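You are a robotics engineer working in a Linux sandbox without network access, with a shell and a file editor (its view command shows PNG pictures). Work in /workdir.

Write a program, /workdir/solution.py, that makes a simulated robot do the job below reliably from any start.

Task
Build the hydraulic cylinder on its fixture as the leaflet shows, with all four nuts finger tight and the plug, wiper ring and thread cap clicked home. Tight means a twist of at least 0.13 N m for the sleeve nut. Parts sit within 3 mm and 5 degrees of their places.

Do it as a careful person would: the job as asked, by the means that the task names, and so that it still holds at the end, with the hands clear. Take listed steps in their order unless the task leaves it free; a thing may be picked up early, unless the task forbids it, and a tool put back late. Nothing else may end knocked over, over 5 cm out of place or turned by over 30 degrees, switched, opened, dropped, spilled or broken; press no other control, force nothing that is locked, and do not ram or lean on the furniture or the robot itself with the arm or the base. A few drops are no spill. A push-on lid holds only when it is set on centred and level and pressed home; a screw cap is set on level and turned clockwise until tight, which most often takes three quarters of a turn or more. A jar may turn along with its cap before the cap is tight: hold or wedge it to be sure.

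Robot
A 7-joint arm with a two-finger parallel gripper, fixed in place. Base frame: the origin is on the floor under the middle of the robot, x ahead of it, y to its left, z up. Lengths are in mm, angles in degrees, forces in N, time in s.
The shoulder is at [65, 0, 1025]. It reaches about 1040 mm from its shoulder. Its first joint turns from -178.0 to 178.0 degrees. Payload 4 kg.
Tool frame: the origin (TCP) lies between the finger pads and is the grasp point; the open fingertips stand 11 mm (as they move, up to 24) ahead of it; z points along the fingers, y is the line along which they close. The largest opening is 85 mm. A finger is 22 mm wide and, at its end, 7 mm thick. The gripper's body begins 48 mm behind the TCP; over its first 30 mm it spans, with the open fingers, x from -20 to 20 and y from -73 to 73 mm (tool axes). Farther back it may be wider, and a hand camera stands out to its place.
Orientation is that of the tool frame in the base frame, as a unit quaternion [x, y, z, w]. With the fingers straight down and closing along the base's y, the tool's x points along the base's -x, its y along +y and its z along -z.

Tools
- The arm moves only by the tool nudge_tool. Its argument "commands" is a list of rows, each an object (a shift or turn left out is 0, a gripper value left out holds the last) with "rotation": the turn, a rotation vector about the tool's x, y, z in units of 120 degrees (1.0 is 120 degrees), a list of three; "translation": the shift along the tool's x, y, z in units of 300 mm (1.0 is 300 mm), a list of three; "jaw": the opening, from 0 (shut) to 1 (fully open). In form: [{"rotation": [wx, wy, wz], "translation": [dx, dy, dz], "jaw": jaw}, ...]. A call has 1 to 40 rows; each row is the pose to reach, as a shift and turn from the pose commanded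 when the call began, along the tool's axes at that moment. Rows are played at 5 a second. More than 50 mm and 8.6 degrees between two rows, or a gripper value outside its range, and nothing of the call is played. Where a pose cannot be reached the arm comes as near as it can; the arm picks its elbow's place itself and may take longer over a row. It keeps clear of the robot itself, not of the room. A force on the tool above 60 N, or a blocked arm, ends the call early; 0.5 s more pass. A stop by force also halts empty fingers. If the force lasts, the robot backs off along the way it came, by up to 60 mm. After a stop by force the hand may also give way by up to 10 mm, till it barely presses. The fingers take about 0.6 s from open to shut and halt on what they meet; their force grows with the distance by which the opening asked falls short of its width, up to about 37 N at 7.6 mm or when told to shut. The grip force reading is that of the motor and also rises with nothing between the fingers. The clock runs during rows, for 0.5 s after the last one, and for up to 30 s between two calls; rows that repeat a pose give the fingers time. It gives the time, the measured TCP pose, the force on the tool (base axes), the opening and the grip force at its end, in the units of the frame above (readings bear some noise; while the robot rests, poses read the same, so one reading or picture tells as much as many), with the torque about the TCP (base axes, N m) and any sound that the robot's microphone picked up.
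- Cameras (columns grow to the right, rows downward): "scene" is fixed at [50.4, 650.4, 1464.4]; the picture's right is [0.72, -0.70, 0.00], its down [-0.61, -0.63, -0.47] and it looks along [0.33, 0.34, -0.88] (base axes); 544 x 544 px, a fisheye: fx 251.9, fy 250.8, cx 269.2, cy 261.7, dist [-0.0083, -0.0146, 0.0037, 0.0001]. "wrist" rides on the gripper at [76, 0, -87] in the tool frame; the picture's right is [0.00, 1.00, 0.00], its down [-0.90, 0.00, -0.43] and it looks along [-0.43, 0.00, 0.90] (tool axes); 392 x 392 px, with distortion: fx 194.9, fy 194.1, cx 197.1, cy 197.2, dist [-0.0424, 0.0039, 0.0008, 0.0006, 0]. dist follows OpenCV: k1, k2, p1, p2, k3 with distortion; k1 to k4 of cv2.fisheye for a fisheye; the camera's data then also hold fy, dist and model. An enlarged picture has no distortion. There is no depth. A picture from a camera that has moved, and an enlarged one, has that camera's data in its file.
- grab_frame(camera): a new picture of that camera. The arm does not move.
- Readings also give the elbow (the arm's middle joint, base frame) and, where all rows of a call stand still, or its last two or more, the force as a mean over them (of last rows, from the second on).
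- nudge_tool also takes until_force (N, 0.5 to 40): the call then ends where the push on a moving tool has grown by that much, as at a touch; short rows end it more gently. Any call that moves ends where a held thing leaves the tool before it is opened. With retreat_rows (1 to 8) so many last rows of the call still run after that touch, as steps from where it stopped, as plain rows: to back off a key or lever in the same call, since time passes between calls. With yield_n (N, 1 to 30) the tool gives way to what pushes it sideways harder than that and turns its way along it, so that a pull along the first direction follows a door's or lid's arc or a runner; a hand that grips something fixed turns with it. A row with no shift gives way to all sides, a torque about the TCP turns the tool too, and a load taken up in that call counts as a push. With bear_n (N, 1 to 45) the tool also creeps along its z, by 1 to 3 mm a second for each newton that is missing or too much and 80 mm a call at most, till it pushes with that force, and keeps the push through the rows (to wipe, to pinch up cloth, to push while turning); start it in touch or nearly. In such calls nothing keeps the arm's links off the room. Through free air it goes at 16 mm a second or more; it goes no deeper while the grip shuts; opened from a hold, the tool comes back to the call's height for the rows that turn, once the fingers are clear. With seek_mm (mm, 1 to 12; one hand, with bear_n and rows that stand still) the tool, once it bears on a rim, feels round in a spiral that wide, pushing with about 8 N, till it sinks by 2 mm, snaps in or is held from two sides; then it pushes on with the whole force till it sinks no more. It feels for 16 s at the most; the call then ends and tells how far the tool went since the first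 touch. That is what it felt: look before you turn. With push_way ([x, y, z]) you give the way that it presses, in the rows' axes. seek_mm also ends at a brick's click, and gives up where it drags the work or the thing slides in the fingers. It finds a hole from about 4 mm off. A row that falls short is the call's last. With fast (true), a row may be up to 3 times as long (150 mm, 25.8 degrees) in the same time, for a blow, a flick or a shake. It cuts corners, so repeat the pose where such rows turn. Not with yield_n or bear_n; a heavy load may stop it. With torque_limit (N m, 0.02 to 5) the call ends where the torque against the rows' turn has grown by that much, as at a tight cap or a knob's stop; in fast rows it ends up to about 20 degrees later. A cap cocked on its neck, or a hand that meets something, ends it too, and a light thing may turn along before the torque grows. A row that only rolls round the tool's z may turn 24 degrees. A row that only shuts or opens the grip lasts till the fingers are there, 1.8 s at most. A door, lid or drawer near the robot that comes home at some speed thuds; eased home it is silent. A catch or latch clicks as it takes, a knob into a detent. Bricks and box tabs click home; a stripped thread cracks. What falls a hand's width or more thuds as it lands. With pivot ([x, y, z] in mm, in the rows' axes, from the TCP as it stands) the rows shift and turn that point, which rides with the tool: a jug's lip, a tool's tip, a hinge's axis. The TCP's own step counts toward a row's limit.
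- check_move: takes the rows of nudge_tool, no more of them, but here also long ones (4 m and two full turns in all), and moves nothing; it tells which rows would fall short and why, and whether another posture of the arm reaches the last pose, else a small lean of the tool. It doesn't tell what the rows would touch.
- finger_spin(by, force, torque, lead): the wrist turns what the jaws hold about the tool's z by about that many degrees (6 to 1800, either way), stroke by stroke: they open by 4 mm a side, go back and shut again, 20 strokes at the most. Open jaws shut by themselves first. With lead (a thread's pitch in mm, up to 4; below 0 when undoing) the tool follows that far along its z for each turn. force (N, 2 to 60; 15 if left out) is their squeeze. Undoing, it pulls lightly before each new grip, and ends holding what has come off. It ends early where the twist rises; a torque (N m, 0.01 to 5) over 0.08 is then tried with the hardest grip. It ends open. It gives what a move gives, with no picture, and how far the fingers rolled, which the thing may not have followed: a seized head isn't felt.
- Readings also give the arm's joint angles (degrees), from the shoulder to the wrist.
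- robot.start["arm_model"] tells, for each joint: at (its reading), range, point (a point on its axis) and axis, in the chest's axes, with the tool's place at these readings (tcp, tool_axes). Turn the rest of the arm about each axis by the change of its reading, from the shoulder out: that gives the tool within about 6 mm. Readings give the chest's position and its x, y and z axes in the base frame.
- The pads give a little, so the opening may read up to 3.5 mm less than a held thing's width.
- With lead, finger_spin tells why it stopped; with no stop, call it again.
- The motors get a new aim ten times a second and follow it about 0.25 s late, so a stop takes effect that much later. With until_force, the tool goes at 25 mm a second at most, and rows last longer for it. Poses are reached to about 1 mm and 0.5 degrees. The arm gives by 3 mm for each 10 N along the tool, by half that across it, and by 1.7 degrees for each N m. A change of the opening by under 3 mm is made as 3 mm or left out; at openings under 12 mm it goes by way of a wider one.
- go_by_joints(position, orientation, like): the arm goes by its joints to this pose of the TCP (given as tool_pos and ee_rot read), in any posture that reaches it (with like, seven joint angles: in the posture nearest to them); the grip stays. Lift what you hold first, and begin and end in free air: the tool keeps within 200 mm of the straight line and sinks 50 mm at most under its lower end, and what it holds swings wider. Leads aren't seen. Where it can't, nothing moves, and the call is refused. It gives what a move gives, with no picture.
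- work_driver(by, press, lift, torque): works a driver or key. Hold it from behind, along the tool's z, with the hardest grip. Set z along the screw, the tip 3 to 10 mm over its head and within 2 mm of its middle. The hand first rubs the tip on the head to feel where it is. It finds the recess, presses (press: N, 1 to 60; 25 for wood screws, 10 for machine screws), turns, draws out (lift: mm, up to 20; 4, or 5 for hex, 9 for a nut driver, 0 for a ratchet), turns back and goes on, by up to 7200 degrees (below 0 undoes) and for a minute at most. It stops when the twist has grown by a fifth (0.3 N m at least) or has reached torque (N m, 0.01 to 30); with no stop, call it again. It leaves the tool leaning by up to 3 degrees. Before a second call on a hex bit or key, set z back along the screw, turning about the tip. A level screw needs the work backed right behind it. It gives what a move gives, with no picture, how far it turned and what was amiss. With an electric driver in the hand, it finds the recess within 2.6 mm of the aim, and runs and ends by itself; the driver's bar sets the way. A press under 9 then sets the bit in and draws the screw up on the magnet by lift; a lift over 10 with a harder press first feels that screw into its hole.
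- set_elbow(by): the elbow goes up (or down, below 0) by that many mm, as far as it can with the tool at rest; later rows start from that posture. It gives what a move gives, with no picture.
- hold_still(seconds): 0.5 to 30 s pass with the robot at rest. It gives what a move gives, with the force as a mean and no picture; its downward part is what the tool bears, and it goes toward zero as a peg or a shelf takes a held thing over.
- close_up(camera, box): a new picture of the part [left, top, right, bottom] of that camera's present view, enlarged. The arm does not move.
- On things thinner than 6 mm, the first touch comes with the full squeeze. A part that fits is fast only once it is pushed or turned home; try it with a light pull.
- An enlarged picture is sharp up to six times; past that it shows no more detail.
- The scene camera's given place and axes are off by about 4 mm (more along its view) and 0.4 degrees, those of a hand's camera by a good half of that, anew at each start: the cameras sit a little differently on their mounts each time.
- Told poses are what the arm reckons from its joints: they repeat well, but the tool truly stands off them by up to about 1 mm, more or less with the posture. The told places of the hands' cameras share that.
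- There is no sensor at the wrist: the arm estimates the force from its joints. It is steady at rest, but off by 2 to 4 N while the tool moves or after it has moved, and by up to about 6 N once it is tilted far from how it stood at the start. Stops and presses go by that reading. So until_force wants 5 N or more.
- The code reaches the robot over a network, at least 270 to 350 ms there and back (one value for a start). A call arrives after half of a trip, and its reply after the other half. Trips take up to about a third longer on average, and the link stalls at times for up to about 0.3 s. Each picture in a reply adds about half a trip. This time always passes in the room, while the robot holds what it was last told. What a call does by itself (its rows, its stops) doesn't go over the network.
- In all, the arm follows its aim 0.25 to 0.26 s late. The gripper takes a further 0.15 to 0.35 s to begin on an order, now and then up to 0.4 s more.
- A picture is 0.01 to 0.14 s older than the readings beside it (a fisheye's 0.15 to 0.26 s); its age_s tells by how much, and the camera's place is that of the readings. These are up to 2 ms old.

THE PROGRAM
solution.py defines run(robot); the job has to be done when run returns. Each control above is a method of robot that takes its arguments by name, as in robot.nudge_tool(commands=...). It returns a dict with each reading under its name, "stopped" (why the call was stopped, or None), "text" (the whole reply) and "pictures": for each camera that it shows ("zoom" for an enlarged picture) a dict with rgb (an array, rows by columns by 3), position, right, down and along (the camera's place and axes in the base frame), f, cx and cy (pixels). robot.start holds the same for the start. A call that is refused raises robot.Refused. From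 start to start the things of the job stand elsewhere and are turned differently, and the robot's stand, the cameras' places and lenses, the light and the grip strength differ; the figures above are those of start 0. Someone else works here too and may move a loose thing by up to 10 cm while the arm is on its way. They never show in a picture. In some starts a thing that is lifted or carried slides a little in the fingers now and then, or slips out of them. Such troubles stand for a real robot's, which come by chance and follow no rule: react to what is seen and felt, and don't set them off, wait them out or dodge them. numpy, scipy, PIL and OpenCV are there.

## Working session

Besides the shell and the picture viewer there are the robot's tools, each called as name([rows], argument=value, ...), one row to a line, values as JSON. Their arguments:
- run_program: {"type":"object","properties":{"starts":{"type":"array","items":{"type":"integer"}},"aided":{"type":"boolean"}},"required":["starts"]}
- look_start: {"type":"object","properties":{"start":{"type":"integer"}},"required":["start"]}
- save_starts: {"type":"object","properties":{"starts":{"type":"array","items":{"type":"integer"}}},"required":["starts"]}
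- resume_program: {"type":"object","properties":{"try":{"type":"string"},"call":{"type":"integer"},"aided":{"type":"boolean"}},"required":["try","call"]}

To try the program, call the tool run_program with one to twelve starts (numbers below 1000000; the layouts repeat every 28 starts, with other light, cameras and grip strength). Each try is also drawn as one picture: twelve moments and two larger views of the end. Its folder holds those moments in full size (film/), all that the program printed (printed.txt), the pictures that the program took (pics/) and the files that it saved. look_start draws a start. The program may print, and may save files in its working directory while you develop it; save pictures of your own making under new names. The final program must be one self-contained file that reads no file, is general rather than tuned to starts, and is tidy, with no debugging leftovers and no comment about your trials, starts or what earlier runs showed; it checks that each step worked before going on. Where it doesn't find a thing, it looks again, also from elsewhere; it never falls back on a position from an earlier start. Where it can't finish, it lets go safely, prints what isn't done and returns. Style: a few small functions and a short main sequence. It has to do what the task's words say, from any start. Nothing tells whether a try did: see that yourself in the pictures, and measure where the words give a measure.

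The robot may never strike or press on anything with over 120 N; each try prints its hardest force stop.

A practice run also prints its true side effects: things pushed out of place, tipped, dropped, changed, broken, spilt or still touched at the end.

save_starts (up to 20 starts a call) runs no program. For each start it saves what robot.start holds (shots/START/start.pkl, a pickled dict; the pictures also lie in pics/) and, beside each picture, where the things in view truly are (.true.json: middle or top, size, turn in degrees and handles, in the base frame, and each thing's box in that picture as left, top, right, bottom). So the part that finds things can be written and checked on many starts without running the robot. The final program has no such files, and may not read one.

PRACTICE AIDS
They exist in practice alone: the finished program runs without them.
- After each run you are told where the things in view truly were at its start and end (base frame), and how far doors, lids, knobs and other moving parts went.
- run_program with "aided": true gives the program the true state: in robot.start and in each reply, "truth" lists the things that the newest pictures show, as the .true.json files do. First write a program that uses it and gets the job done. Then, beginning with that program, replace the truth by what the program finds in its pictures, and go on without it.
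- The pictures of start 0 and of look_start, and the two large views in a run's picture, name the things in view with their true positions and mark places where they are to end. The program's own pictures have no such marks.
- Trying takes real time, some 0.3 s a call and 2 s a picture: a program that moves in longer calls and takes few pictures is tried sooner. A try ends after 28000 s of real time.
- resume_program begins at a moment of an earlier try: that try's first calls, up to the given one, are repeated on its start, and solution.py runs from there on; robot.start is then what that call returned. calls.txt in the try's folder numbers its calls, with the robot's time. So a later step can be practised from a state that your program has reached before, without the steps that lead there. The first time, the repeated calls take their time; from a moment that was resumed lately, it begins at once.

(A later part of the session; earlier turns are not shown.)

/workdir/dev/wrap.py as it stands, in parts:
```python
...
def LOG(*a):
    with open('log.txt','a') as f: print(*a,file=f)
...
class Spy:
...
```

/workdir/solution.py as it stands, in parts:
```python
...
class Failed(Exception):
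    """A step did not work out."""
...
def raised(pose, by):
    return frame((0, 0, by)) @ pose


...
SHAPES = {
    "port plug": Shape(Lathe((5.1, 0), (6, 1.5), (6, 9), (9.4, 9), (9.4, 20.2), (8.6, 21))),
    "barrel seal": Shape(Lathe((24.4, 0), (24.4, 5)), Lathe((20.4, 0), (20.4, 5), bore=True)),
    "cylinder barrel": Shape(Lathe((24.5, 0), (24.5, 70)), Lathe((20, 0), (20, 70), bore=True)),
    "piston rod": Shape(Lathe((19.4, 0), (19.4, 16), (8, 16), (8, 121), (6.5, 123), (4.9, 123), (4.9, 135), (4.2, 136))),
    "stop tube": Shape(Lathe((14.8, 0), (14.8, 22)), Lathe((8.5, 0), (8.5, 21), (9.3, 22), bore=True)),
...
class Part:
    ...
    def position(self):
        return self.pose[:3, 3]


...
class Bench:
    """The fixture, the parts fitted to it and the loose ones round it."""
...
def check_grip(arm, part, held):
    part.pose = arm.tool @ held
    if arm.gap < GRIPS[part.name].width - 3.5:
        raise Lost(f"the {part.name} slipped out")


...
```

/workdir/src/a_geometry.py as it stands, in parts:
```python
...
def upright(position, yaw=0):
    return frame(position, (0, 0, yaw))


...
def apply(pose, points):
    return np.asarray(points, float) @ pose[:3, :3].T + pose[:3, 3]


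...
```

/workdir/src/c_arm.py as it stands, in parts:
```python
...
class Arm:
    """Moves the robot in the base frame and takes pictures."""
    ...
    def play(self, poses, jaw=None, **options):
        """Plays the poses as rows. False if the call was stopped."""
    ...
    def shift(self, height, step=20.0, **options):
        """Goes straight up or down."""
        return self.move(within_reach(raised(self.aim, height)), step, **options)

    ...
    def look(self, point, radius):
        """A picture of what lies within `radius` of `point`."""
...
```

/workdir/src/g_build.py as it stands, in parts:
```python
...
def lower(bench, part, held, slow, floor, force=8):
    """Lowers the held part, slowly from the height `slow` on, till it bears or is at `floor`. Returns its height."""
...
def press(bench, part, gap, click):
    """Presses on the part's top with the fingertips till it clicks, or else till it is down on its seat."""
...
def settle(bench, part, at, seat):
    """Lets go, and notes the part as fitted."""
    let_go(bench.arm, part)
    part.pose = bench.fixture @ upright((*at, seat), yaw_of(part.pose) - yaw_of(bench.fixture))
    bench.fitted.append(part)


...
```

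```bash
cd /workdir && cat src/g_build.py; for f in dev/mk.sh dev/wrap.py dev/aid.py dev/oracle.py dev/main.py dev/lg.sh dev/pv.py dev/ld.py; do echo "### $f"; cat $f; done
```

```text
# ---------------------------------------------------------------- fitting

def bring_over(bench, name, at, entry):
    """Fetches the part and holds it just above the height `entry`, over the place `at` of the fixture."""
    arm = bench.arm
    part, held = fetch(bench, name)
    turn = yaw_of(pointing((0, 0, 0), 90) @ held)
    place = upright((*at, entry + 4), 90 * round(turn / 90) if name == "head cap" else turn)
    arm.travel(raised(bench.fixture, 12) @ place @ inv(held), bench.free_height(part))
    check_grip(arm, part, held)
    picture = arm.look(apply(bench.fixture, (*at, entry)), 70)
    picture.others = bench.fitted + [part]
    fixture, share = fit([picture], FIXTURE, bench.fixture, (1, 1, 0.05, 0.01, 0.01, 0.1))
    LOG('    refit',name,(inv(bench.fixture)@fixture)[:3,3].round(2).tolist(),round(share,2))
    HELD(arm,bench,part,held)
    if share < 0.4 or norm((fixture - bench.fixture)[:3, 3]) > 2:
        fixture = bench.fixture
    arm.move(fixture @ place @ inv(held), 5)
    return part, held


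def lower(bench, part, held, slow, floor, force=8):
    """Lowers the held part, slowly from the height `slow` on, till it bears or is at `floor`. Returns its height."""
    arm = bench.arm

    def height():
        check_grip(arm, part, held)
        return part.position[2] - bench.level

    if height() - slow < 3 or arm.shift(slow - height(), 4, until_force=force):
        arm.shift(floor - height(), 1.2, until_force=force)
    LOG('    lowered',part.name,(inv(bench.fixture)@arm.tool@held)[:3,3].round(1).tolist())
    return height()


def thread_on(bench, part, held, entry, depth):
    """Lowers the part `depth` past the rim at `entry`; where it lands on the rim, it tries again a little aside."""
    arm, start = bench.arm, bench.arm.aim
    for offset in sorted(grid(3, 1.2), key=norm):
        arm.move(frame(offset) @ start, 3)
        if lower(bench, part, held, entry + 4, entry - depth - 6) < entry - depth + 1:
            return
        arm.shift(start[2, 3] - arm.aim[2, 3], 3)
    raise Failed(f"the {part.name} does not go in")


def press(bench, part, gap, click):
    """Presses on the part's top with the fingertips till it clicks, or else till it is down on its seat."""
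    arm = bench.arm
    top = pointing(apply(part.pose, (0, 0, part.shape.height + fingertip(gap))), yaw_of(bench.fixture) + 90)
    arm.travel(raised(top, 30), 0, gap)
    arm.shift(-16)
    idle, heard = arm.reply["wrist_force"][2], False
    arm.shift(-22, 1.5, until_force=6)
    for _ in range(25):
        heard = heard or arm.clicked
        push, proud = arm.reply["wrist_force"][2] - idle, arm.tool[2, 3] - top[2, 3]
        LOG('    press',round(push,1),round(proud,1),heard)
        if push > 50 or push > 12 and (heard if click else proud < 1.2):
            break
        arm.play([raised(arm.aim, -1.5), raised(arm.aim, -3)])
    arm.shift(25 + push)
    if proud > 2 or click and not heard:
        raise Failed(f"the {part.name} did not go home")


def settle(bench, part, at, seat):
    """Lets go, and notes the part as fitted."""
    let_go(bench.arm, part)
    part.pose = bench.fixture @ upright((*at, seat), yaw_of(part.pose) - yaw_of(bench.fixture))
    bench.fitted.append(part)


def verify(bench, part):
    """Checks in a picture that the part sits in its place."""
    arm = bench.arm
    picture = look_at(arm, part)
    picture.others = bench.fitted
    guesses = [raised(part.pose, height) for height in np.arange(-2, 12)]
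    pose, share = fit([picture], part.shape, best_match(picture, part.shape, guesses, grid(0, 1), 1), (0.3, 0.3, 2, 0.5, 0.5, 2))
    LOG('    verify',part.name,(inv(part.pose)@pose)[:3,3].round(1).tolist(),turn_of(inv(part.pose)@pose).round(1).tolist(),round(share,2))
    TRUE(arm,bench,part)


def fit_part(bench, name, at, entry, release, seat, press_gap=None, click=False):
    arm = bench.arm
    part, held = bring_over(bench, name, at, entry)
    arm.clicked = False
    if entry - release > 4:
        thread_on(bench, part, held, entry, min(entry - release - 2, 6))
    reached = lower(bench, part, held, release + 5, release - (0 if release > seat + 1 and name != "barrel seal" else 7))
    if reached > release + 4:
        raise Failed(f"the {name} is stuck")
    settle(bench, part, at, seat)
    if press_gap is not None:
        press(bench, part, press_gap, click)
    verify(bench, part)


def spin(bench, degrees, **options):
    arm = bench.arm
    reply = arm.note(arm.robot.finger_spin(by=degrees, lead=1.5, **options))
    return reply


def start_nut(bench, at):
    arm = bench.arm
    part, held = bring_over(bench, "sleeve nut", at, 141)
    lower(bench, part, held, 145, 132, force=6)
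    spin(bench, 1560)
    part.pose = arm.tool @ held
    settle(bench, part, at, 133.5)
    verify(bench, part)
    return part


def tighten(bench, nut):
    arm, grip = bench.arm, GRIPS["sleeve nut"]
    ahead = heading(nut.position)
    arm.travel(raised(grasp_pose(nut, ahead, 0, 0), 45), bench.free_height(), grip.opening - 4)
    picture = look_at(arm, nut)
    guesses = [raised(nut.pose, z) @ upright((0, 0, 0), turn) for z in (-1, 0, 1, 2) for turn in range(0, 60, 5)]
    pose, share = fit([picture], nut.shape, best_match(picture, nut.shape, guesses, grid(1, 0.5), 0.5), (0.3, 0.3, 1, 0.1, 0.1, 3))
    LOG('    nut',(inv(bench.fixture)@pose)[:3,3].round(1).tolist(),round(share,2))
    tool = grasp_pose(nut, ahead + wrap(yaw_of(pose) + 90 - ahead, 60), 0, 0)
    arm.move(raised(tool, 20))
    arm.move(tool, 4, until_force=10)
    reply = spin(bench, 900, torque=0.3)
    arm.shift(50)
    TRUE(arm,bench,nut)
    return reply["fingers rolled"]


def fit_nuts(bench):
    nuts = [start_nut(bench, rod) for rod in TIE_RODS]
    for _ in range(2):
        for nut in nuts:
            tighten(bench, nut)


def build(robot):
    bench = Bench(Arm(robot))
    fit_part(bench, "port plug", PORT, 37, 29.5, 28, 0, True)
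    fit_part(bench, "barrel seal", (0, 0), 45, 44, 32, 40.5)
    fit_part(bench, "cylinder barrel", (0, 0), 44, 37, 37)
    fit_part(bench, "piston rod", (0, 0), 107, 44, 44)
    fit_part(bench, "stop tube", (0, 0), 180, 99, 60)
    fit_part(bench, "gland bush", (0, 0), 180, 103, 99, 22)
    fit_part(bench, "head cap", (0, 0), 180, 116, 116)
    fit_nuts(bench)
    fit_part(bench, "wiper ring", (0, 0), 180, 145.5, 144, 18.5, True)
    fit_part(bench, "thread cap", (0, 0), 180, 168, 166.5, 0, True)
    bench.arm.shift(80)
### dev/mk.sh
cd /workdir; cat src/*.py dev/wrap.py "$@" > solution.py
### dev/wrap.py

# ======== development wrapper ========
import pickle as _pk, time as _time, inspect as _ins, traceback as _tb
def LOG(*a):
    with open('log.txt','a') as f: print(*a,file=f)
_STD=('clock','tool_pos','ee_rot','wrist_force','ft_torque','finger_gap','grasp_force','joint angles','elbow','chest position','chest axes',"joints allow a turn about the tool's z of")
class Spy:
    def __init__(s,robot,n0=0):
        s._r=robot; s.start=dict(robot.start); s.Refused=robot.Refused; s.n=n0; s.truth={}; s._last=robot.start.get('truth'); s._t=_time.time()
        if 'wrist' not in (s.start.get('pictures') or {}):
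            s.start['pictures']=robot.grab_frame(camera='wrist')['pictures']; s.n=globals().get('N0',0)+1
    def __getattr__(s,name):
        def call(**k):
            who='<'.join(f.function for f in _ins.stack(0)[1:7] if f.function not in ('play','run','_run','<module>','_run_code','_run_module_as_main','<lambda>'))
            opt={a:(len(b) if a=='commands' else b) for a,b in k.items() if a not in('position','orientation','like')}
            if 'commands' in k: opt['d']=(np.array(k['commands'][-1]['translation'])*300).round(1).tolist(); opt['jaw']=round(k['commands'][-1].get('jaw',-1/85)*85,1)
            try: o=getattr(s._r,name)(**k)
            except s._r.Refused as e: LOG('REFUSED',name,who,opt,e); raise
            s.n+=1
            if 'truth' in o: s._last=o['truth']
            if 'tool_pos' in o:
                R=Rotation.from_quat(o['ee_rot']).as_matrix()
                extra=[l for l in o['text'].split('\n') if l.split(':')[0] not in _STD]
                LOG(f"{s.n} {o['clock']} {name[:6]} {who} {opt} p{o['tool_pos']} yaw{np.degrees(np.arctan2(R[1,0],R[0,0])):.1f} z{np.degrees(R[:2,2]).round(1)} F{o['wrist_force']} T{o['ft_torque']} g{o['finger_gap']}/{o['grasp_force']} j{np.round(o['joint angles']).astype(int).tolist()}",o['stopped'] or '',extra or '')
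                s._o=o
            else: LOG(s.n,name,who,opt)
            if o.get('pictures'):
                for c,p in o['pictures'].items():
                    last=s.__dict__.get('_o',s.start)
                    _pk.dump(dict(data={a:b for a,b in p.items() if a!='rgb'},png=cv2.imencode('.png',p['rgb'])[1],tool=(last['tool_pos'],last['ee_rot']),gap=last['finger_gap'],truth=o.get('truth'),who=who,mount=getattr(s.__dict__.get('arm'),'mount',None),fixture=getattr(s.__dict__.get('bench'),'fixture',None),fitted=[(p.name,p.pose) for p in getattr(s.__dict__.get('bench'),'fitted',[])]),open(f'p{s.n:04d}.pk','wb'))
            return o
        return call
_arm_init=Arm.__init__
def _init(self,robot): _arm_init(self,robot); robot.arm=self
Arm.__init__=_init
_bench_init=Bench.__init__
def _binit(self,arm): arm.robot.bench=self; _bench_init(self,arm); LOG('    FIX',self.fixture[:3,3].round(2).tolist(),round(yaw_of(self.fixture),2),arm.mount[:3,3].round(2).tolist(),turn_of(arm.mount).round(2).tolist())
Bench.__init__=_binit
### dev/aid.py
def truth_pose(t,level):
    return upright((t['centre'][0],t['centre'][1],t['centre'][2]-SHAPES[t['name']].height/2),t['yaw'])
def TRUE(arm,bench,part):
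    for t in arm.robot._last or []:
        p=apply(inv(bench.fixture),t['centre'])
        if t['name'] in SHAPES and norm(p[:2])<100 and p[2]>30 and (t['name']==part.name or t['tilt']>1): LOG('    TRUE',t['name'],(p-(0,0,SHAPES[t['name']].height/2)).round(1).tolist(),'tilt',t['tilt'],t['foot_top_z'])
def HELD(arm,bench,part,held):
    look_at(arm,part)
    for t in arm.robot._last or []:
        if t['name']==part.name and norm(t['centre']-part.position)<100:
            LOG('    HELD',part.name,(apply(inv(arm.tool),t['centre'])-apply(held,(0,0,part.shape.height/2))).round(1).tolist(),'tilt',t['tilt'])
def retrying(fn):
    def g(bench,*a,**k):
        for i in range(4):
            try: return fn(bench,*a,**k)
            except Lost as e:
                LOG('    LOST',e); print('lost:',e)
                bench.arm.move(bench.arm.aim); bench.arm.shift(30)
        raise Failed('lost too often')
    return g
bring_over=retrying(bring_over)
_take=take
def take(bench,part):
    p0=part.pose.copy()
    try: return _take(bench,part)
    except Lost:
        if part not in bench.loose: bench.loose.append(Part(part.name,p0))
        raise
### dev/oracle.py
def spot_parts(picture,fixture,fitted):
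    out=[]
    for t in SPY._last or []:
        if t['name'] in SHAPES and t['foot_top_z'][0]<755 and t['tilt']<5:
            p=truth_pose(t,0); p[2,3]=fixture[2,3]+(12 if t['foot_top_z'][0]>748 else 0)
            out.append(Part(t['name'],p))
    return out
### dev/main.py
def run(robot):
    global SPY
    SPY=Spy(robot)
    try: build(SPY); print('DONE')
    except Failed as e: LOG('FAILED',e); print('FAILED',e)
### dev/lg.sh
# compact log view
grep -v close_up "$1/log.txt" | sed -E "s/'commands'/n/; s/'jaw': -1.0//; s/ j\[[^]]*\]//; s/nudge_ //; s/'//g; s/  +/ /g" | cut -c1-${2:-230}
### dev/pv.py
exec(open('/workdir/dev/ld.py').read())
d=sys.argv[1]; fs=sorted(glob.glob(d+'/p0*.pk'))
if len(sys.argv)>4: fs=[f for f in fs if eval(sys.argv[4],dict(n=int(f[-7:-3]),w=who(f)))]
sheet([overlay(load(f),text=f[-7:-3]+' '+who(f)[5:25]) for f in fs],int(sys.argv[2]),size=int(sys.argv[3]))
### dev/ld.py
import pickle,glob,sys,re,os
from PIL import Image
for _f in sorted(glob.glob('/workdir/src/*.py')): exec(compile(open(_f).read(),_f,'exec'))
def load(f,mount=None):
    d=pickle.load(open(f,'rb')); data=dict(d['data'],rgb=cv2.imdecode(d['png'],1))
    tool=frame(d['tool'][0],Rotation.from_quat(d['tool'][1]).as_rotvec(degrees=True))
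    m=mount if mount is not None else d['mount'] if d['mount'] is not None else np.eye(4)
    p=Picture(data,tool,d['gap'],m); p.truth=d['truth']; p.who=d['who']; p.name=f; p.fixture=d.get('fixture'); p.fitted=[Part(*x) for x in d.get('fitted',[])]; return p
def who(f): return pickle.load(open(f,'rb'))['who']
def overlay(p,items=(),sc=1,text=None):
    im=cv2.resize(p.rgb.astype(np.uint8),None,fx=sc,fy=sc,interpolation=cv2.INTER_CUBIC)
    for shape,pose in items:
        pts,n=p.outline(shape,pose)
        for q in p.project(apply(pose,pts)):
            if np.abs(q).max()<2000: cv2.circle(im,tuple(((q+0.5)*sc*16-8).astype(int)),10,(0,255,0),-1,cv2.LINE_AA,4)
    if text: cv2.putText(im,text,(3,14),0,0.45,(255,255,0),1)
    return im
def sheet(ims,cols,out='/workdir/v/a.png',size=None):
    ims=[cv2.resize(i,(size,size*i.shape[0]//i.shape[1]),interpolation=cv2.INTER_AREA) if size else i for i in ims]
    while len(ims)%cols: ims.append(ims[0]*0)
    Image.fromarray(np.vstack([np.hstack(ims[i:i+cols]) for i in range(0,len(ims),cols)]).astype(np.uint8)).save(out)

def LOG(*a): pass
```

```bash
cd /workdir && ls runs/021_start28 | head -20; grep -E "^    |FAILED" runs/021_start28/log.txt | cut -c1-200; sh dev/lg.sh runs/021_start28 260 | tail -22
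```

```text
calls.txt
film.png
log.txt
p0002.pk
p0004.pk
p0006.pk
p0008.pk
p0010.pk
p0012.pk
p0014.pk
p0019.pk
p0021.pk
p0023.pk
p0025.pk
p0027.pk
p0029.pk
p0031.pk
p0033.pk
p0036.pk
p0039.pk
    FIX [494.77, 438.65, 739.78] -44.99 [-1.12, 1.24, -3.5] [0.2, -0.09, 0.14]
    plan port plug [386.   8.   0.] 6.6
    sight port plug [-0.3, 0.4, -0.0] 0.75
    put [0.1, -0.1, -0.0]
    plan port plug [420.   0.   0.] 12.0
    sight port plug [-0.3, -0.3, 0.0] 0.72
    refit port plug [0.17, -0.04, 0.0] 0.85
    HELD port plug [-0.0, 0.2, 0.5] tilt 0
    lowered port plug [82.1, 0.1, 29.3]
    lowered port plug [82.1, 0.1, 29.3]
    press 0.7 1.1 False
    press 4.7 1.0 False
    press 9.4 0.9 False
    press 13.0 0.8 False
    press 17.4 0.7 False
    press 21.7 0.6 False
    press 25.8 0.5 False
    press 28.6 -0.5 True
    verify port plug [0.1, -0.1, 1.0] [0.1, -0.1, 0.0] 0.57
    TRUE port plug [81.9, 0.4, 28.7] tilt 0 [768.0, 789.0]
    plan barrel seal [55.  0.  1.] 11.9
    sight barrel seal [0.8, 0.3, 0.0] 0.76
    refit barrel seal [-0.18, -0.26, 0.04] 0.72
    HELD barrel seal [0.7, -0.2, -1.0] tilt 0
    lowered barrel seal [-0.3, -0.2, 43.2]
    press 0.9 8.8 False
    press 4.6 8.7 False
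    press 7.4 7.5 False
    press 9.9 6.4 False
    press 10.7 3.9 False
    press 10.6 0.6 False
    press 13.2 -0.1 False
    verify barrel seal [-0.0, 0.5, 0.0] [0.1, -0.0, 0.0] 0.66
    TRUE barrel seal [-0.1, 0.4, 31.7] tilt 0 [772.0, 777.0]
    plan cylinder barrel [426.   8.   0.] 6.6
    sight cylinder barrel [-0.6, -0.3, -0.0] 0.79
    put [0.2, 0.4, -0.1]
    plan cylinder barrel [416.   0.   0.] 12.0
    sight cylinder barrel [-0.0, -0.6, -0.0] 0.73
    refit cylinder barrel [0.46, -0.05, -0.02] 0.8
    HELD cylinder barrel [-0.2, -0.1, -1.0] tilt 0
    lowered cylinder barrel [0.3, -0.0, 36.8]
    lowered cylinder barrel [0.3, -0.3, 36.9]
    verify cylinder barrel [0.1, -0.5, -0.8] [-0.1, 0.1, 0.0] 0.79
    TRUE cylinder barrel [-0.1, 0.4, 37.2] tilt 0 [777.0, 847.0]
    plan piston rod [439.   0.   0.] 12.0
    sight piston rod [-0.6, 0.4, -0.0] 0.72
    refit piston rod [0.22, 0.05, 0.0] 0.86
    HELD piston rod [0.2, -0.3, -1.0] tilt 0
    lowered piston rod [0.2, 0.6, 95.4]
    lowered piston rod [0.8, 0.8, 44.0]
    verify piston rod [-0.5, -1.0, -1.1] [-0.6, -0.0, -0.0] 0.63
    TRUE piston rod [1.3, 0.4, 44.2] tilt 0 [784.0, 920.0]
    plan stop tube [424.   0.   0.] 11.9
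    sight stop tube [-0.2, 0.4, -0.0] 0.64
    refit stop tube [0.07, -0.16, 0.01] 0.86
    HELD stop tube [-0.0, -0.5, -0.2] tilt 0
    lowered stop tube [-0.4, 0.2, 168.2]
    lowered stop tube [-0.4, 0.7, 98.7]
    verify stop tube [-0.1, -0.1, 1.0] [0.2, -0.2, -0.0] 0.81
    TRUE stop tube [-0.1, 0.4, 60.2] tilt 0 [800.0, 822.0]
    plan gland bush [431.  24.   0.] 5.8
    sight gland bush [-0.5, 0.6, 0.0] 0.8
    put [1.0, 0.6, 0.1]
    plan gland bush [439.   0.   0.] 12.0
    sight gland bush [-0.8, -0.2, 0.0] 0.82
    refit gland bush [-0.24, -0.27, 0.01] 0.86
    HELD gland bush [0.1, -0.7, -0.2] tilt 0
    lowered gland bush [-0.2, 0.5, 168.0]
    lowered gland bush [0.0, 0.1, 103.8]
    press 1.3 4.0 False
    press 4.9 3.9 False
    press 8.8 3.8 False
    press 10.9 1.9 False
    press 14.2 1.9 False
    press 18.4 1.8 False
    press 22.4 1.5 False
    press 24.7 -0.1 False
    verify gland bush [0.6, -0.1, 0.1] [-0.1, 0.3, 0.0] 0.92
    TRUE gland bush [0.6, 1.1, 98.7] tilt 0 [839.0, 856.0]
    plan head cap [27.  0.  0.] 12.0
    sight head cap [0.6, -0.0, 0.0] 0.86
    refit head cap [0.27, -0.35, 0.01] 0.77
    HELD head cap [-0.3, 0.5, -0.1] tilt 0
    lowered head cap [0.5, -0.1, 167.7]
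    lowered head cap [0.8, 0.6, 123.5]
FAILED the head cap is stuck
 press 24.7 -0.1 False
208 385.3 move<shift<press<fit_part<build {n: 3, d: [0.3, 0.0, -49.7], } p[494.7, 438.7, 912.1] yaw44.9 z[-0.1 -0. ] F[0.6, -0.5, -2.4] T[0.02, 0.22, -0.16] g22.1/0.0 
 verify gland bush [0.6, -0.1, 0.1] [-0.1, 0.3, 0.0] 0.92
 TRUE gland bush [0.6, 1.1, 98.7] tilt 0 [839.0, 856.0]
210 388.8 travel<inspect<find<fetch<bring_over {n: 10, d: [-111.9, 192.1, -58.6], jaw: 85.0} p[551.1, 223.5, 971.2] yaw24.6 z[9.4 4.3] F[2.0, -0.5, -1.7] T[0.02, 0.27, 0.11] g84.8/0.1 
 plan head cap [27. 0. 0.] 12.0
212 391.6 travel<take<take<fetch<bring_over {n: 6, d: [27.1, -0.0, 141.2], jaw: 41.0} p[598.7, 245.3, 836.9] yaw27.1 z[ 0. -0.1] F[1.8, -1.4, -1.4] T[0.1, 0.23, -0.03] g41.2/0.2 
 sight head cap [0.6, -0.0, 0.0] 0.86
214 395.5 take<take<fetch<bring_over<g {n: 8, until_force: 12, d: [-0.6, 0.4, 55.0], } p[597.9, 244.6, 781.9] yaw26.9 z[ 0. -0.1] F[1.9, -0.7, -2.2] T[0.01, 0.19, 0.1] g41.2/0.0 
215 397.6 jaws<take<take<fetch<bring_over {n: 3, d: [0.0, -0.0, 0.0], jaw: 0.0} p[598.0, 244.7, 782.0] yaw26.9 z[0. 0.] F[1.5, -0.7, -1.0] T[0.19, 0.37, 0.05] g26.9/51.1 [mean force: [1.85, -0.55, -1.79]]
217 400.0 take<take<fetch<bring_over<g {n: 6, d: [-0.0, 0.0, -60.0], } p[597.8, 244.9, 842.3] yaw27.1 z[ 0. -0.1] F[0.4, -0.2, -5.7] T[0.12, -0.02, -0.11] g26.9/50.8 
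218 403.0 travel<bring_over<g<fit_part<build {n: 11, d: [-3.9, -219.4, -136.2], } p[495.5, 439.5, 978.1] yaw0.1 z[0.1 0. ] F[0.7, -0.9, -4.8] T[0.11, 0.12, 0.17] g26.9/51.3 
 refit head cap [0.27, -0.35, 0.01] 0.77
 HELD head cap [-0.3, 0.5, -0.1] tilt 0
221 405.6 move<bring_over<g<fit_part<build {n: 3, d: [-0.2, 0.6, 12.0], } p[495.4, 439.0, 966.1] yaw0.2 z[0.1 0. ] F[1.8, -0.9, -3.6] T[0.16, 0.33, 0.13] g26.9/50.9 
222 406.6 move<thread_on<fit_part<build {n: 1, d: [-0.0, 0.0, 0.0], } p[495.7, 438.1, 966.3] yaw0.2 z[0.1 0. ] F[1.7, -0.9, -3.5] T[0.14, 0.26, 0.13] g26.9/51.3 [mean force: [1.75, -0.94, -3.52]]
223 410.1 move<shift<lower<thread_on<fit_part {n: 14, until_force: 8, d: [-0.0, -0.0, 16.3], } p[495.3, 438.2, 949.7] yaw0.2 z[0.1 0. ] F[1.8, -1.7, -4.3] T[0.22, 0.28, 0.09] g26.9/50.2 
 lowered head cap [0.5, -0.1, 167.7]
224 413.4 move<shift<lower<fit_part<build {n: 12, until_force: 8, d: [-0.1, -0.0, 46.7], } p[495.9, 438.8, 906.4] yaw0.2 z[0.1 0. ] F[0.1, -2.2, 3.6] T[0.12, 0.14, -0.02] g26.9/51.2 
225 415.4 move<shift<lower<fit_part<build {n: 13, until_force: 8, d: [-0.0, -0.0, 15.4], } p[496.0, 438.6, 905.5] yaw0.2 z[ 0. -0.1] F[0.6, -1.2, -3.5] T[0.11, 0.0, 0.0] g26.9/50.3 stopped in row 6: the force on the tool changed by as much as was asked; the co
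 lowered head cap [0.8, 0.6, 123.5]
FAILED the head cap is stuck
```

View /workdir/start0/pics/000_scene.png

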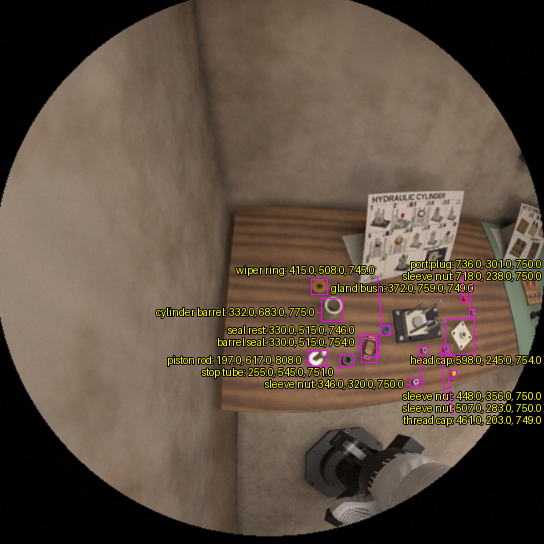

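```bash
cd /workdir && ls runs/021_start28/*.pk | tr '\n' ' ' | sed 's#runs/021_start28/##g'; python dev/pv.py runs/021_start28 2 640 "n in (4,209,219,220)"
```

```text
p0002.pk p0004.pk p0006.pk p0008.pk p0010.pk p0012.pk p0014.pk p0019.pk p0021.pk p0023.pk p0025.pk p0027.pk p0029.pk p0031.pk p0033.pk p0036.pk p0039.pk p0044.pk p0046.pk p0049.pk p0052.pk p0053.pk p0071.pk p0073.pk p0075.pk p0078.pk p0081.pk p0082.pk p0097.pk p0099.pk p0101.pk p0104.pk p0107.pk p0112.pk p0114.pk p0117.pk p0120.pk p0121.pk p0128.pk p0130.pk p0132.pk p0135.pk p0138.pk p0139.pk p0147.pk p0149.pk p0151.pk p0154.pk p0157.pk p0158.pk p0166.pk p0168.pk p0170.pk p0173.pk p0176.pk p0181.pk p0183.pk p0186.pk p0189.pk p0190.pk p0209.pk p0211.pk p0213.pk p0216.pk p0219.pk p0220.pk 
```

View /workdir/v/a.png

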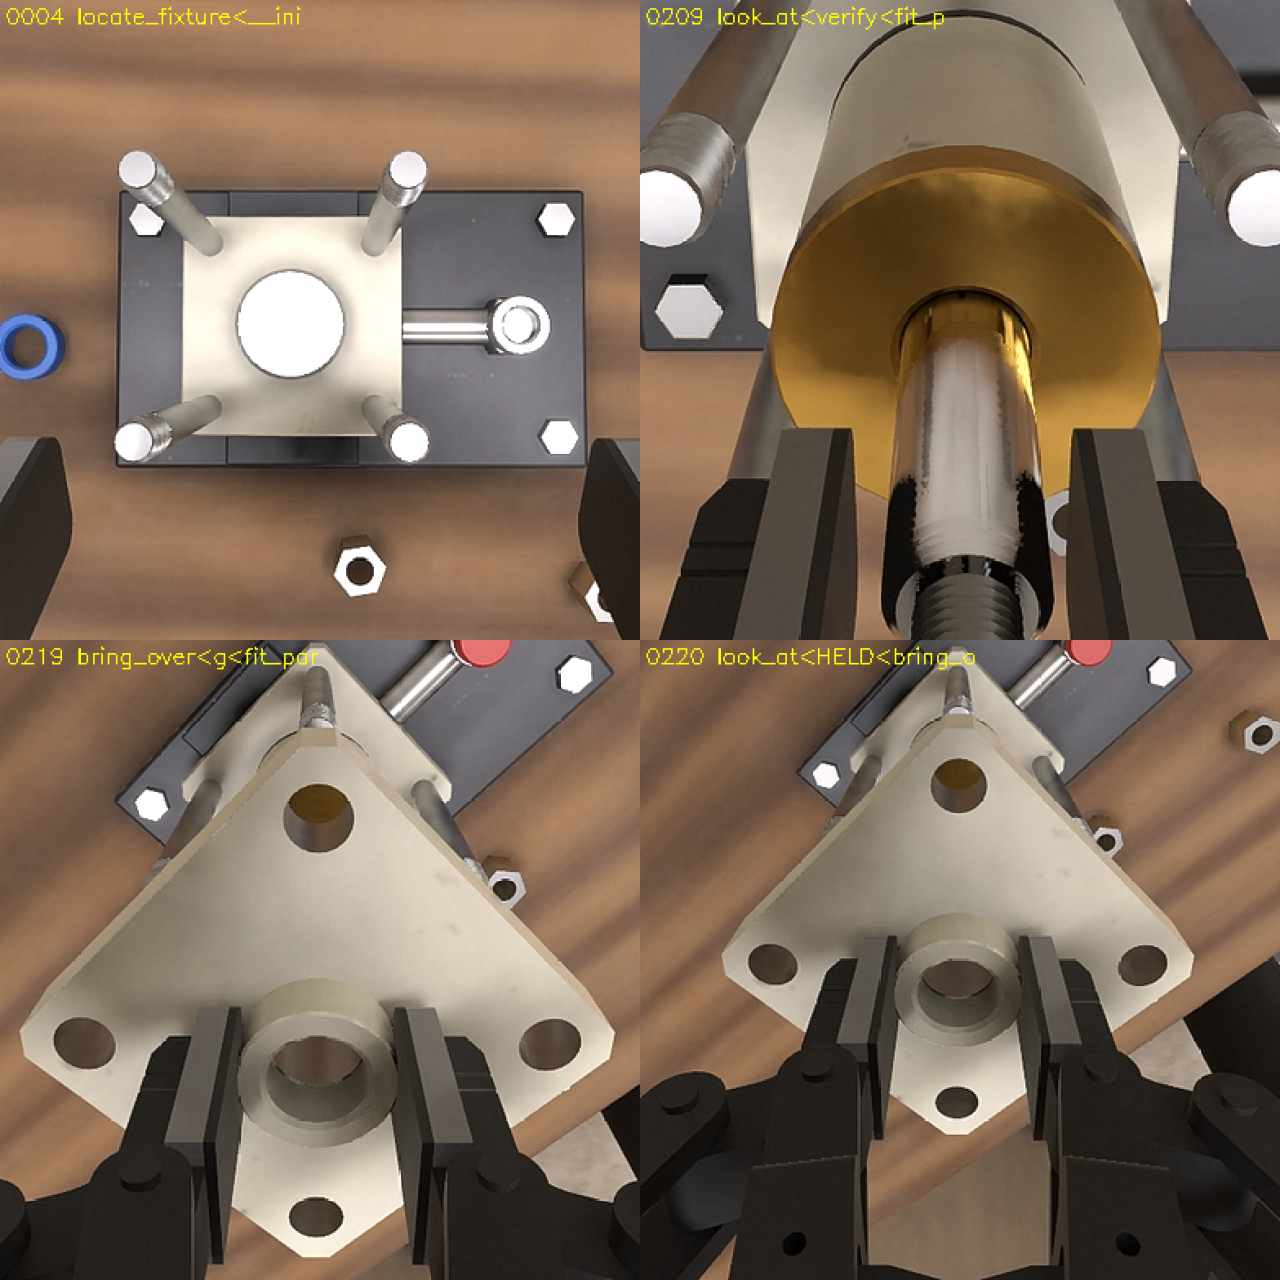

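```bash
cd /workdir && cat > dev/e16.py <<'EOF'
N0=225
def run(robot):
    global SPY
    SPY=Spy(robot); arm=Arm(SPY)
    fx=upright((494.77,438.65,739.78),-44.99)
    def T():
        arm.look(apply(arm.tool,(0,0,25)),70)
        for t in SPY._last:
            if t['name'] in('head cap','gland bush','piston rod') or 'fix' in t['name']: LOG('   ',t['name'],apply(inv(fx),t['centre']).round(1).tolist(),t['yaw'],t['tilt'],t['foot_top_z'])
    T()
    arm.play([arm.aim]*5,bear_n=12,seek_mm=2)
    T()
    arm.shift(-3,1,until_force=8)
    T()
EOF
sh dev/mk.sh dev/e16.py
```

```text
(no output)
```

resume_program(try="021_start28", call=225, aided=true)

```text
start 28: the program ran to its end; ended at 437 s after 6 calls; force stops 0; side effects: cy head is still touched; picture: runs/022_start28/film.png
truly, at the start (base frame, mm): barrel seal middle [330.0, 515.0, 754.0], turned -65.0 degrees; cylinder barrel middle [332.0, 683.0, 775.0], turned 36.0 degrees; piston rod middle [197.0, 617.0, 808.0], turned 124.0 degrees; stop tube middle [255.0, 545.0, 751.0], turned 169.0 degrees; gland bush middle [372.0, 759.0, 749.0], turned 56.0 degrees; head cap middle [598.0, 245.0, 754.0], turned -108.0 degrees; sleeve nut middle [448.0, 356.0, 750.0], turned 174.0 degrees; sleeve nut middle [507.0, 283.0, 750.0], turned 103.0 degrees; sleeve nut middle [718.0, 238.0, 750.0], turned -11.0 degrees; sleeve nut middle [346.0, 320.0, 750.0], turned 151.0 degrees; wiper ring middle [415.0, 508.0, 745.0], turned -113.0 degrees; port plug middle [736.0, 301.0, 750.0], turned 11.0 degrees; thread cap middle [461.0, 203.0, 749.0], turned 43.0 degrees
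truly, at the end (base frame, mm): piston rod middle [495.0, 439.0, 852.0], turned 90.0 degrees; head cap middle [495.0, 439.0, 870.0], turned -135.0 degrees; sleeve nut middle [448.0, 356.0, 750.0], turned 174.0 degrees; sleeve nut middle [507.0, 283.0, 750.0], turned 103.0 degrees; sleeve nut middle [346.0, 320.0, 750.0], turned 151.0 degrees; wiper ring middle [415.0, 508.0, 745.0], turned -113.0 degrees; port plug middle [553.0, 381.0, 779.0], turned 31.0 degrees; thread cap middle [461.0, 203.0, 749.0], turned 43.0 degrees; seal rest middle [330.0, 515.0, 746.0], turned -65.0 degrees; cylinder leaflet middle [706.0, 630.0, 873.0], turned -34.0 degrees
```

```bash
cd /workdir && sh dev/lg.sh runs/022_start28 600; grep -E "^22[0-9]" runs/021_start28/log.txt | tail -1 | cut -c1-900
```

```text
 piston rod [-0.1, 0.4, 112.2] 90.0 0 [784.0, 920.0]
 gland bush [0.6, 1.1, 107.2] 31.0 0 [839.0, 856.0]
 head cap [0.6, -0.3, 138.2] -135.0 0 [864.0, 892.0]
228 434.1 {n: 5, bear_n: 12, seek_mm: 2, d: [-0.0, 0.0, -0.0], } p[495.6, 438.9, 896.8] yaw-1.3 z[0. 0.2] F[-0.6, -2.4, 5.7] T[-0.09, 0.25, 0.15] g27.2/50.8 [mean force: [-1.78, -1.07, 3.66], the tool went since the first touch: [-0.2, 0.1, -1.3]]
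 piston rod [-0.1, 0.4, 112.2] 90.0 0 [784.0, 920.0]
 gland bush [-0.1, 0.4, 107.2] 30.0 0 [839.0, 856.0]
 head cap [-0.1, 0.4, 130.2] -136.0 0 [856.0, 884.0]
230 436.2 move<shift {n: 4, until_force: 8, d: [0.0, 0.0, 3.0], } p[495.7, 439.4, 896.6] yaw-0.3 z[0.2 0.2] F[-1.6, -2.9, 9.0] T[-0.27, 0.41, 0.03] g27.2/51.1 
 piston rod [-0.1, 0.4, 112.2] 90.0 0 [784.0, 920.0]
 gland bush [-0.1, 0.4, 107.2] 30.0 0 [839.0, 856.0]
 head cap [-0.1, 0.4, 130.2] -135.0 0 [856.0, 884.0]
225 415.4 nudge_ move<shift<lower<fit_part<build {'commands': 13, 'until_force': 8, 'd': [-0.0, -0.0, 15.4], 'jaw': -1.0} p[496.0, 438.6, 905.5] yaw0.2 z[ 0.  -0.1] F[0.6, -1.2, -3.5] T[0.11, 0.0, 0.0] g26.9/50.3 j[53, 49, 18, 58, -14, 75, -37] stopped in row 6: the force on the tool changed by as much as was asked; the commanded pose now lies on the row's line, as far along as the tool got ["stopped in row 6: the force on the tool changed by as much as was asked; the commanded pose now lies on the row's line, as far along as the tool got"]
```

```bash
cd /workdir && python - <<'EOF'
s=open('src/g_build.py').read()
a=s.index('def lower('); b=s.index('def press(')
s=s[:a]+'''def lower(bench, part, held, entry, floor):
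    """Lowers the held part, slowly at the rim and at the end, till it bears or is at `floor`. Returns its height."""
    arm = bench.arm
    check_grip(arm, part, held)
    start = height = part.position[2] - bench.level
    path = []
    while height > floor:
        height = max(height - (1.3 if height > entry - 3 or height < floor + 13 else 4), floor)
        path.append(raised(arm.aim, height - start))
    arm.play(path, until_force=7)
    check_grip(arm, part, held)
    LOG('    lowered',part.name,(inv(bench.fixture)@arm.tool@held)[:3,3].round(1).tolist())
    return part.position[2] - bench.level


def insert(bench, part, held, entry, rest, bears):
    """Brings the held part down to the height `rest`; where it lands earlier, it feels for the way in."""
    arm = bench.arm
    for _ in range(4):
        if lower(bench, part, held, entry, rest - (7 if bears else 0)) < rest + 3:
            return
        arm.play([arm.aim] * 3, bear_n=10, seek_mm=3)
        check_grip(arm, part, held)
        LOG('    sought',part.name,(inv(bench.fixture)@arm.tool@held)[:3,3].round(1).tolist())
        if part.position[2] - bench.level < rest + 3:
            return
    raise Failed(f"the {part.name} does not go in")


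'''+s[b:]
a=s.index('    if entry - release > 4:'); b=s.index('    settle(bench, part, at, seat)')
s=s[:a]+'''    insert(bench, part, held, entry, release, name not in ("stop tube", "gland bush"))
'''+s[b:]
s=s.replace('lower(bench, part, held, 145, 132, force=6)','lower(bench, part, held, 141, 132)')
open('src/g_build.py','w').write(s)
s=open('dev/aid.py').read()
s=s.replace('''    except Lost:
        if part not in bench.loose: bench.loose.append(Part(part.name,p0))
        raise''','''    except Lost:
        if part not in bench.loose: bench.loose.append(Part(part.name,p0))
        raise
_spot_log=[]
def ALL(bench,tag):
    for t in bench.arm.robot._last or []:
        if t['name'] in SHAPES and t['tilt']>5: LOG('    TILTED',tag,t['name'],t['centre'],t['tilt'])
_inspect=Bench.inspect
def _insp(self,*a,**k):
    r=_inspect(self,*a,**k); ALL(self,'inspect'); return r
Bench.inspect=_insp''')
open('dev/aid.py','w').write(s)
EOF
sh dev/mk.sh dev/aid.py dev/oracle.py dev/main.py; python -c "import ast;ast.parse(open('solution.py').read())"
```

```text
(no output)
```

run_program(starts=[29,30], aided=true)

```text
start 29: the program ran to its end; ended at 958 s after 433 calls; force stops 0; side effects: none; picture: runs/023_start29/film.png
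truly, at the start (base frame, mm): barrel seal middle [302.0, 387.0, 754.0], turned -64.0 degrees; cylinder barrel middle [298.0, 620.0, 775.0], turned 49.0 degrees; piston rod middle [180.0, 656.0, 808.0], turned 162.0 degrees; stop tube middle [411.0, 261.0, 751.0], turned -26.0 degrees; gland bush middle [485.0, 592.0, 749.0], turned 24.0 degrees; head cap middle [617.0, 527.0, 754.0], turned 13.0 degrees; sleeve nut middle [700.0, 251.0, 750.0], turned -61.0 degrees; sleeve nut middle [807.0, 266.0, 750.0], turned -80.0 degrees; sleeve nut middle [422.0, 520.0, 750.0], turned -94.0 degrees; sleeve nut middle [582.0, 187.0, 750.0], turned -148.0 degrees; wiper ring middle [755.0, 376.0, 745.0], turned -150.0 degrees; port plug middle [608.0, 328.0, 750.0], turned -85.0 degrees; thread cap middle [609.0, 238.0, 749.0], turned 151.0 degrees
truly, at the end (base frame, mm): cylinder barrel middle [495.0, 439.0, 812.0], turned 31.0 degrees; piston rod middle [495.0, 439.0, 852.0], turned 120.0 degrees; head cap middle [495.0, 438.0, 870.0], turned 45.0 degrees; sleeve nut middle [537.0, 439.0, 886.0], turned 135.0 degrees; sleeve nut middle [495.0, 396.0, 886.0], turned 135.0 degrees; sleeve nut middle [452.0, 439.0, 886.0], turned -45.0 degrees; sleeve nut middle [589.0, 210.0, 749.0], turned -172.0 degrees; wiper ring middle [755.0, 376.0, 745.0], turned -150.0 degrees; seal rest middle [302.0, 387.0, 746.0], turned -64.0 degrees
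lost: stopped in row 8: the held thing left the tool; the commanded pose is now the measured one
lost: the fingers did not close on the sleeve nut
lost: the sleeve nut slipped out
FAILED the sleeve nut was not found

start 30: the program ran to its end; ended at 468 s after 276 calls; force stops 0; side effects: none; picture: runs/023_start30/film.png
truly, at the start (base frame, mm): barrel seal middle [223.0, 595.0, 754.0], turned -41.0 degrees; cylinder barrel middle [227.0, 389.0, 775.0], turned -119.0 degrees; piston rod middle [46.0, 696.0, 808.0], turned -25.0 degrees; stop tube middle [378.0, 582.0, 751.0], turned 92.0 degrees; gland bush middle [297.0, 646.0, 749.0], turned -123.0 degrees; head cap middle [447.0, 312.0, 754.0], turned -104.0 degrees; sleeve nut middle [442.0, 574.0, 750.0], turned 48.0 degrees; sleeve nut middle [455.0, 185.0, 750.0], turned 173.0 degrees; sleeve nut middle [287.0, 324.0, 750.0], turned 94.0 degrees; sleeve nut middle [467.0, 483.0, 750.0], turned -29.0 degrees; wiper ring middle [518.0, 193.0, 745.0], turned 52.0 degrees; port plug middle [520.0, 450.0, 750.0], turned -17.0 degrees; thread cap middle [529.0, 390.0, 749.0], turned -17.0 degrees
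truly, at the end (base frame, mm): cylinder barrel middle [318.0, 474.0, 812.0], turned -166.0 degrees; piston rod middle [318.0, 474.0, 852.0], turned -75.0 degrees; stop tube middle [387.0, 603.0, 755.0], turned 155.0 degrees; gland bush middle [297.0, 646.0, 749.0], turned -123.0 degrees; head cap middle [447.0, 312.0, 754.0], turned -104.0 degrees; sleeve nut middle [442.0, 574.0, 750.0], turned 48.0 degrees; sleeve nut middle [455.0, 185.0, 750.0], turned 173.0 degrees; sleeve nut middle [287.0, 324.0, 750.0], turned 94.0 degrees; sleeve nut middle [467.0, 483.0, 750.0], turned -29.0 degrees; wiper ring middle [518.0, 193.0, 745.0], turned 52.0 degrees; port plug middle [376.0, 416.0, 779.0], turned -15.0 degrees; thread cap middle [529.0, 390.0, 749.0], turned -17.0 degrees; seal rest middle [224.0, 595.0, 746.0], turned -40.0 degrees; cylinder leaflet middle [513.0, 688.0, 873.0], turned -43.0 degrees
lost: stopped in row 4: the held thing left the tool; the commanded pose is now the measured one
FAILED the stop tube was not found
```

```bash
cd /workdir; for r in 023_start29 023_start30; do echo == $r; grep -E "^    |FAILED" runs/$r/log.txt | grep -vE "press|plan|refit" | cut -c1-150 | awk '!s[$0]++'; done
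```

```text
== 023_start29
    FIX [494.59, 438.41, 739.58] -45.01 [2.02, 2.24, -5.12] [-0.02, -0.14, 0.09]
    sight port plug [-0.1, -0.1, -0.0] 0.67
    HELD port plug [0.8, -0.3, -0.8] tilt 0
    lowered port plug [81.8, 0.2, 29.5]
    verify port plug [0.0, -0.0, 0.4] [0.1, -0.0, -0.0] 0.61
    TRUE port plug [81.9, 0.7, 28.9] tilt 0 [768.0, 789.0]
    sight barrel seal [0.6, -1.0, -0.0] 0.62
    HELD barrel seal [0.3, -0.4, -0.3] tilt 0
    lowered barrel seal [0.3, -0.4, 43.3]
    verify barrel seal [-0.0, 0.1, -0.6] [-0.1, -0.1, 0.0] 0.63
    TRUE barrel seal [-0.1, 0.7, 31.9] tilt 0 [772.0, 777.0]
    sight cylinder barrel [-0.4, 0.4, -0.0] 0.75
    HELD cylinder barrel [-0.4, 0.5, 0.2] tilt 0
    lowered cylinder barrel [-0.0, -0.4, 37.2]
    verify cylinder barrel [-0.5, -0.2, -0.4] [-0.1, 0.2, -0.0] 0.62
    TRUE cylinder barrel [-0.1, 0.7, 37.4] tilt 0 [777.0, 847.0]
    sight piston rod [0.3, 0.2, -0.0] 0.76
    HELD piston rod [0.0, -0.4, 1.0] tilt 0
    lowered piston rod [-0.8, 0.0, 44.0]
    verify piston rod [0.2, 0.3, -0.2] [-0.0, 0.1, -0.0] 0.65
    TRUE piston rod [-0.8, 0.0, 44.4] tilt 0 [784.0, 920.0]
    sight stop tube [0.0, 0.1, -0.0] 0.55
    LOST stopped in row 8: the held thing left the tool; the commanded pose is now the measured one
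    sight stop tube [-0.3, -0.1, 0.0] 0.61
    HELD stop tube [0.0, 0.7, 0.6] tilt 0
    lowered stop tube [-0.3, 0.0, 98.5]
    verify stop tube [-0.3, 0.0, 0.6] [0.1, -0.0, -0.0] 0.54
    TRUE stop tube [-0.1, -0.7, 60.4] tilt 0 [800.0, 822.0]
    sight gland bush [-0.2, -0.6, 0.0] 0.78
    put [-0.2, 0.1, 0.1]
    sight gland bush [-0.7, -0.1, -0.0] 0.7
    HELD gland bush [0.7, 0.0, -0.8] tilt 0
    lowered gland bush [0.0, 0.5, 102.9]
    verify gland bush [0.0, 0.5, 0.1] [0.0, -0.1, -0.0] 0.78
    TRUE gland bush [-0.1, 0.7, 98.9] tilt 0 [839.0, 856.0]
    sight head cap [0.2, -0.2, 0.0] 0.88
    put [0.8, 0.5, -0.3]
    sight head cap [-0.8, -0.0, 0.0] 0.79
    HELD head cap [0.5, -0.4, -0.3] tilt 0
    lowered head cap [-0.7, 0.7, 124.3]
    sought head cap [0.2, -0.7, 115.7]
    verify head cap [-0.3, -0.2, 0.1] [-0.0, -0.0, -0.3] 0.7
    TRUE head cap [0.6, 0.0, 116.4] tilt 0 [856.0, 884.0]
    sight sleeve nut [-0.1, -0.4, -0.0] 0.85
    HELD sleeve nut [0.0, 0.7, 1.6] tilt 0
    lowered sleeve nut [30.0, 29.9, 140.2]
    verify sleeve nut [0.1, -0.3, 2.7] [0.1, -0.0, 0.4] 0.75
    TRUE sleeve nut [29.6, 30.4, 136.4] tilt 0 [876.0, 896.0]
    sight sleeve nut [0.3, 0.0, -0.0] 0.88
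    put [0.6, 1.3, -0.0]
    sight sleeve nut [0.5, 0.1, 0.0] 0.91
    HELD sleeve nut [60.5, 59.7, 20.5] tilt 0
    HELD sleeve nut [0.4, -0.4, -0.5] tilt 0
    lowered sleeve nut [-29.9, -30.2, 139.7]
    verify sleeve nut [-0.1, 0.0, 2.5] [-0.2, -0.2, 0.5] 0.64
    TRUE sleeve nut [-30.5, -29.7, 136.4] tilt 0 [876.0, 896.0]
    sight sleeve nut [-0.1, -0.7, -0.0] 0.91
    LOST the fingers did not close on the sleeve nut
    sight sleeve nut [-0.1, -1.2, -0.0] 0.87
    HELD sleeve nut [60.6, -0.7, 22.2] tilt 0
    HELD sleeve nut [-0.1, -0.4, -0.0] tilt 0
    HELD sleeve nut [0.3, -60.5, 21.9] tilt 0
    lowered sleeve nut [29.9, -30.0, 139.7]
    verify sleeve nut [0.2, -0.1, 2.7] [0.3, -0.1, 0.4] 0.73
    TRUE sleeve nut [30.3, -29.7, 136.4] tilt 0 [876.0, 896.0]
    sight sleeve nut [1.0, -0.2, 0.0] 0.89
    LOST the sleeve nut slipped out
    TILTED inspect sleeve nut [589.0, 210.0, 749.0] 90
FAILED the sleeve nut was not found
== 023_start30
    FIX [318.09, 473.64, 739.68] -45.01 [-1.64, 0.24, -2.97] [-0.11, 0.21, 0.14]
    sight port plug [0.6, -0.9, -0.0] 0.74
    HELD port plug [0.1, 0.5, -0.5] tilt 0
    lowered port plug [81.5, -0.1, 29.4]
    verify port plug [0.2, -0.1, 0.4] [0.0, -0.2, 0.0] 0.54
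    TRUE port plug [81.7, 0.2, 28.8] tilt 0 [768.0, 789.0]
    sight barrel seal [0.7, 0.3, 0.0] 0.74
    HELD barrel seal [-1.4, -0.6, -1.5] tilt 1
    lowered barrel seal [-0.0, -0.4, 43.6]
    verify barrel seal [0.0, 0.2, -0.3] [-0.3, -0.2, 0.0] 0.63
    TRUE barrel seal [-0.3, 0.2, 32.8] tilt 0 [772.0, 777.0]
    sight cylinder barrel [0.3, 0.2, -0.0] 0.76
    HELD cylinder barrel [0.2, 0.1, 0.2] tilt 0
    lowered cylinder barrel [-0.3, -0.0, 36.7]
    verify cylinder barrel [0.4, 0.5, -0.5] [0.2, -0.2, 0.0] 0.62
    TRUE cylinder barrel [-0.3, 0.2, 37.3] tilt 0 [777.0, 847.0]
    sight piston rod [-0.1, -0.5, -0.0] 0.76
    put [-0.5, 0.4, -0.1]
    sight piston rod [0.1, -0.0, -0.0] 0.74
    HELD piston rod [0.6, -0.6, 0.8] tilt 0
    lowered piston rod [0.4, 0.1, 44.1]
    verify piston rod [-0.1, -0.2, -0.3] [0.1, -0.0, 0.0] 0.67
    TRUE piston rod [-0.3, 0.2, 44.3] tilt 0 [784.0, 920.0]
    sight stop tube [-0.6, 0.4, 0.0] 0.64
    LOST stopped in row 4: the held thing left the tool; the commanded pose is now the measured one
    TILTED inspect stop tube [387.0, 603.0, 755.0] 90
FAILED the stop tube was not found
```

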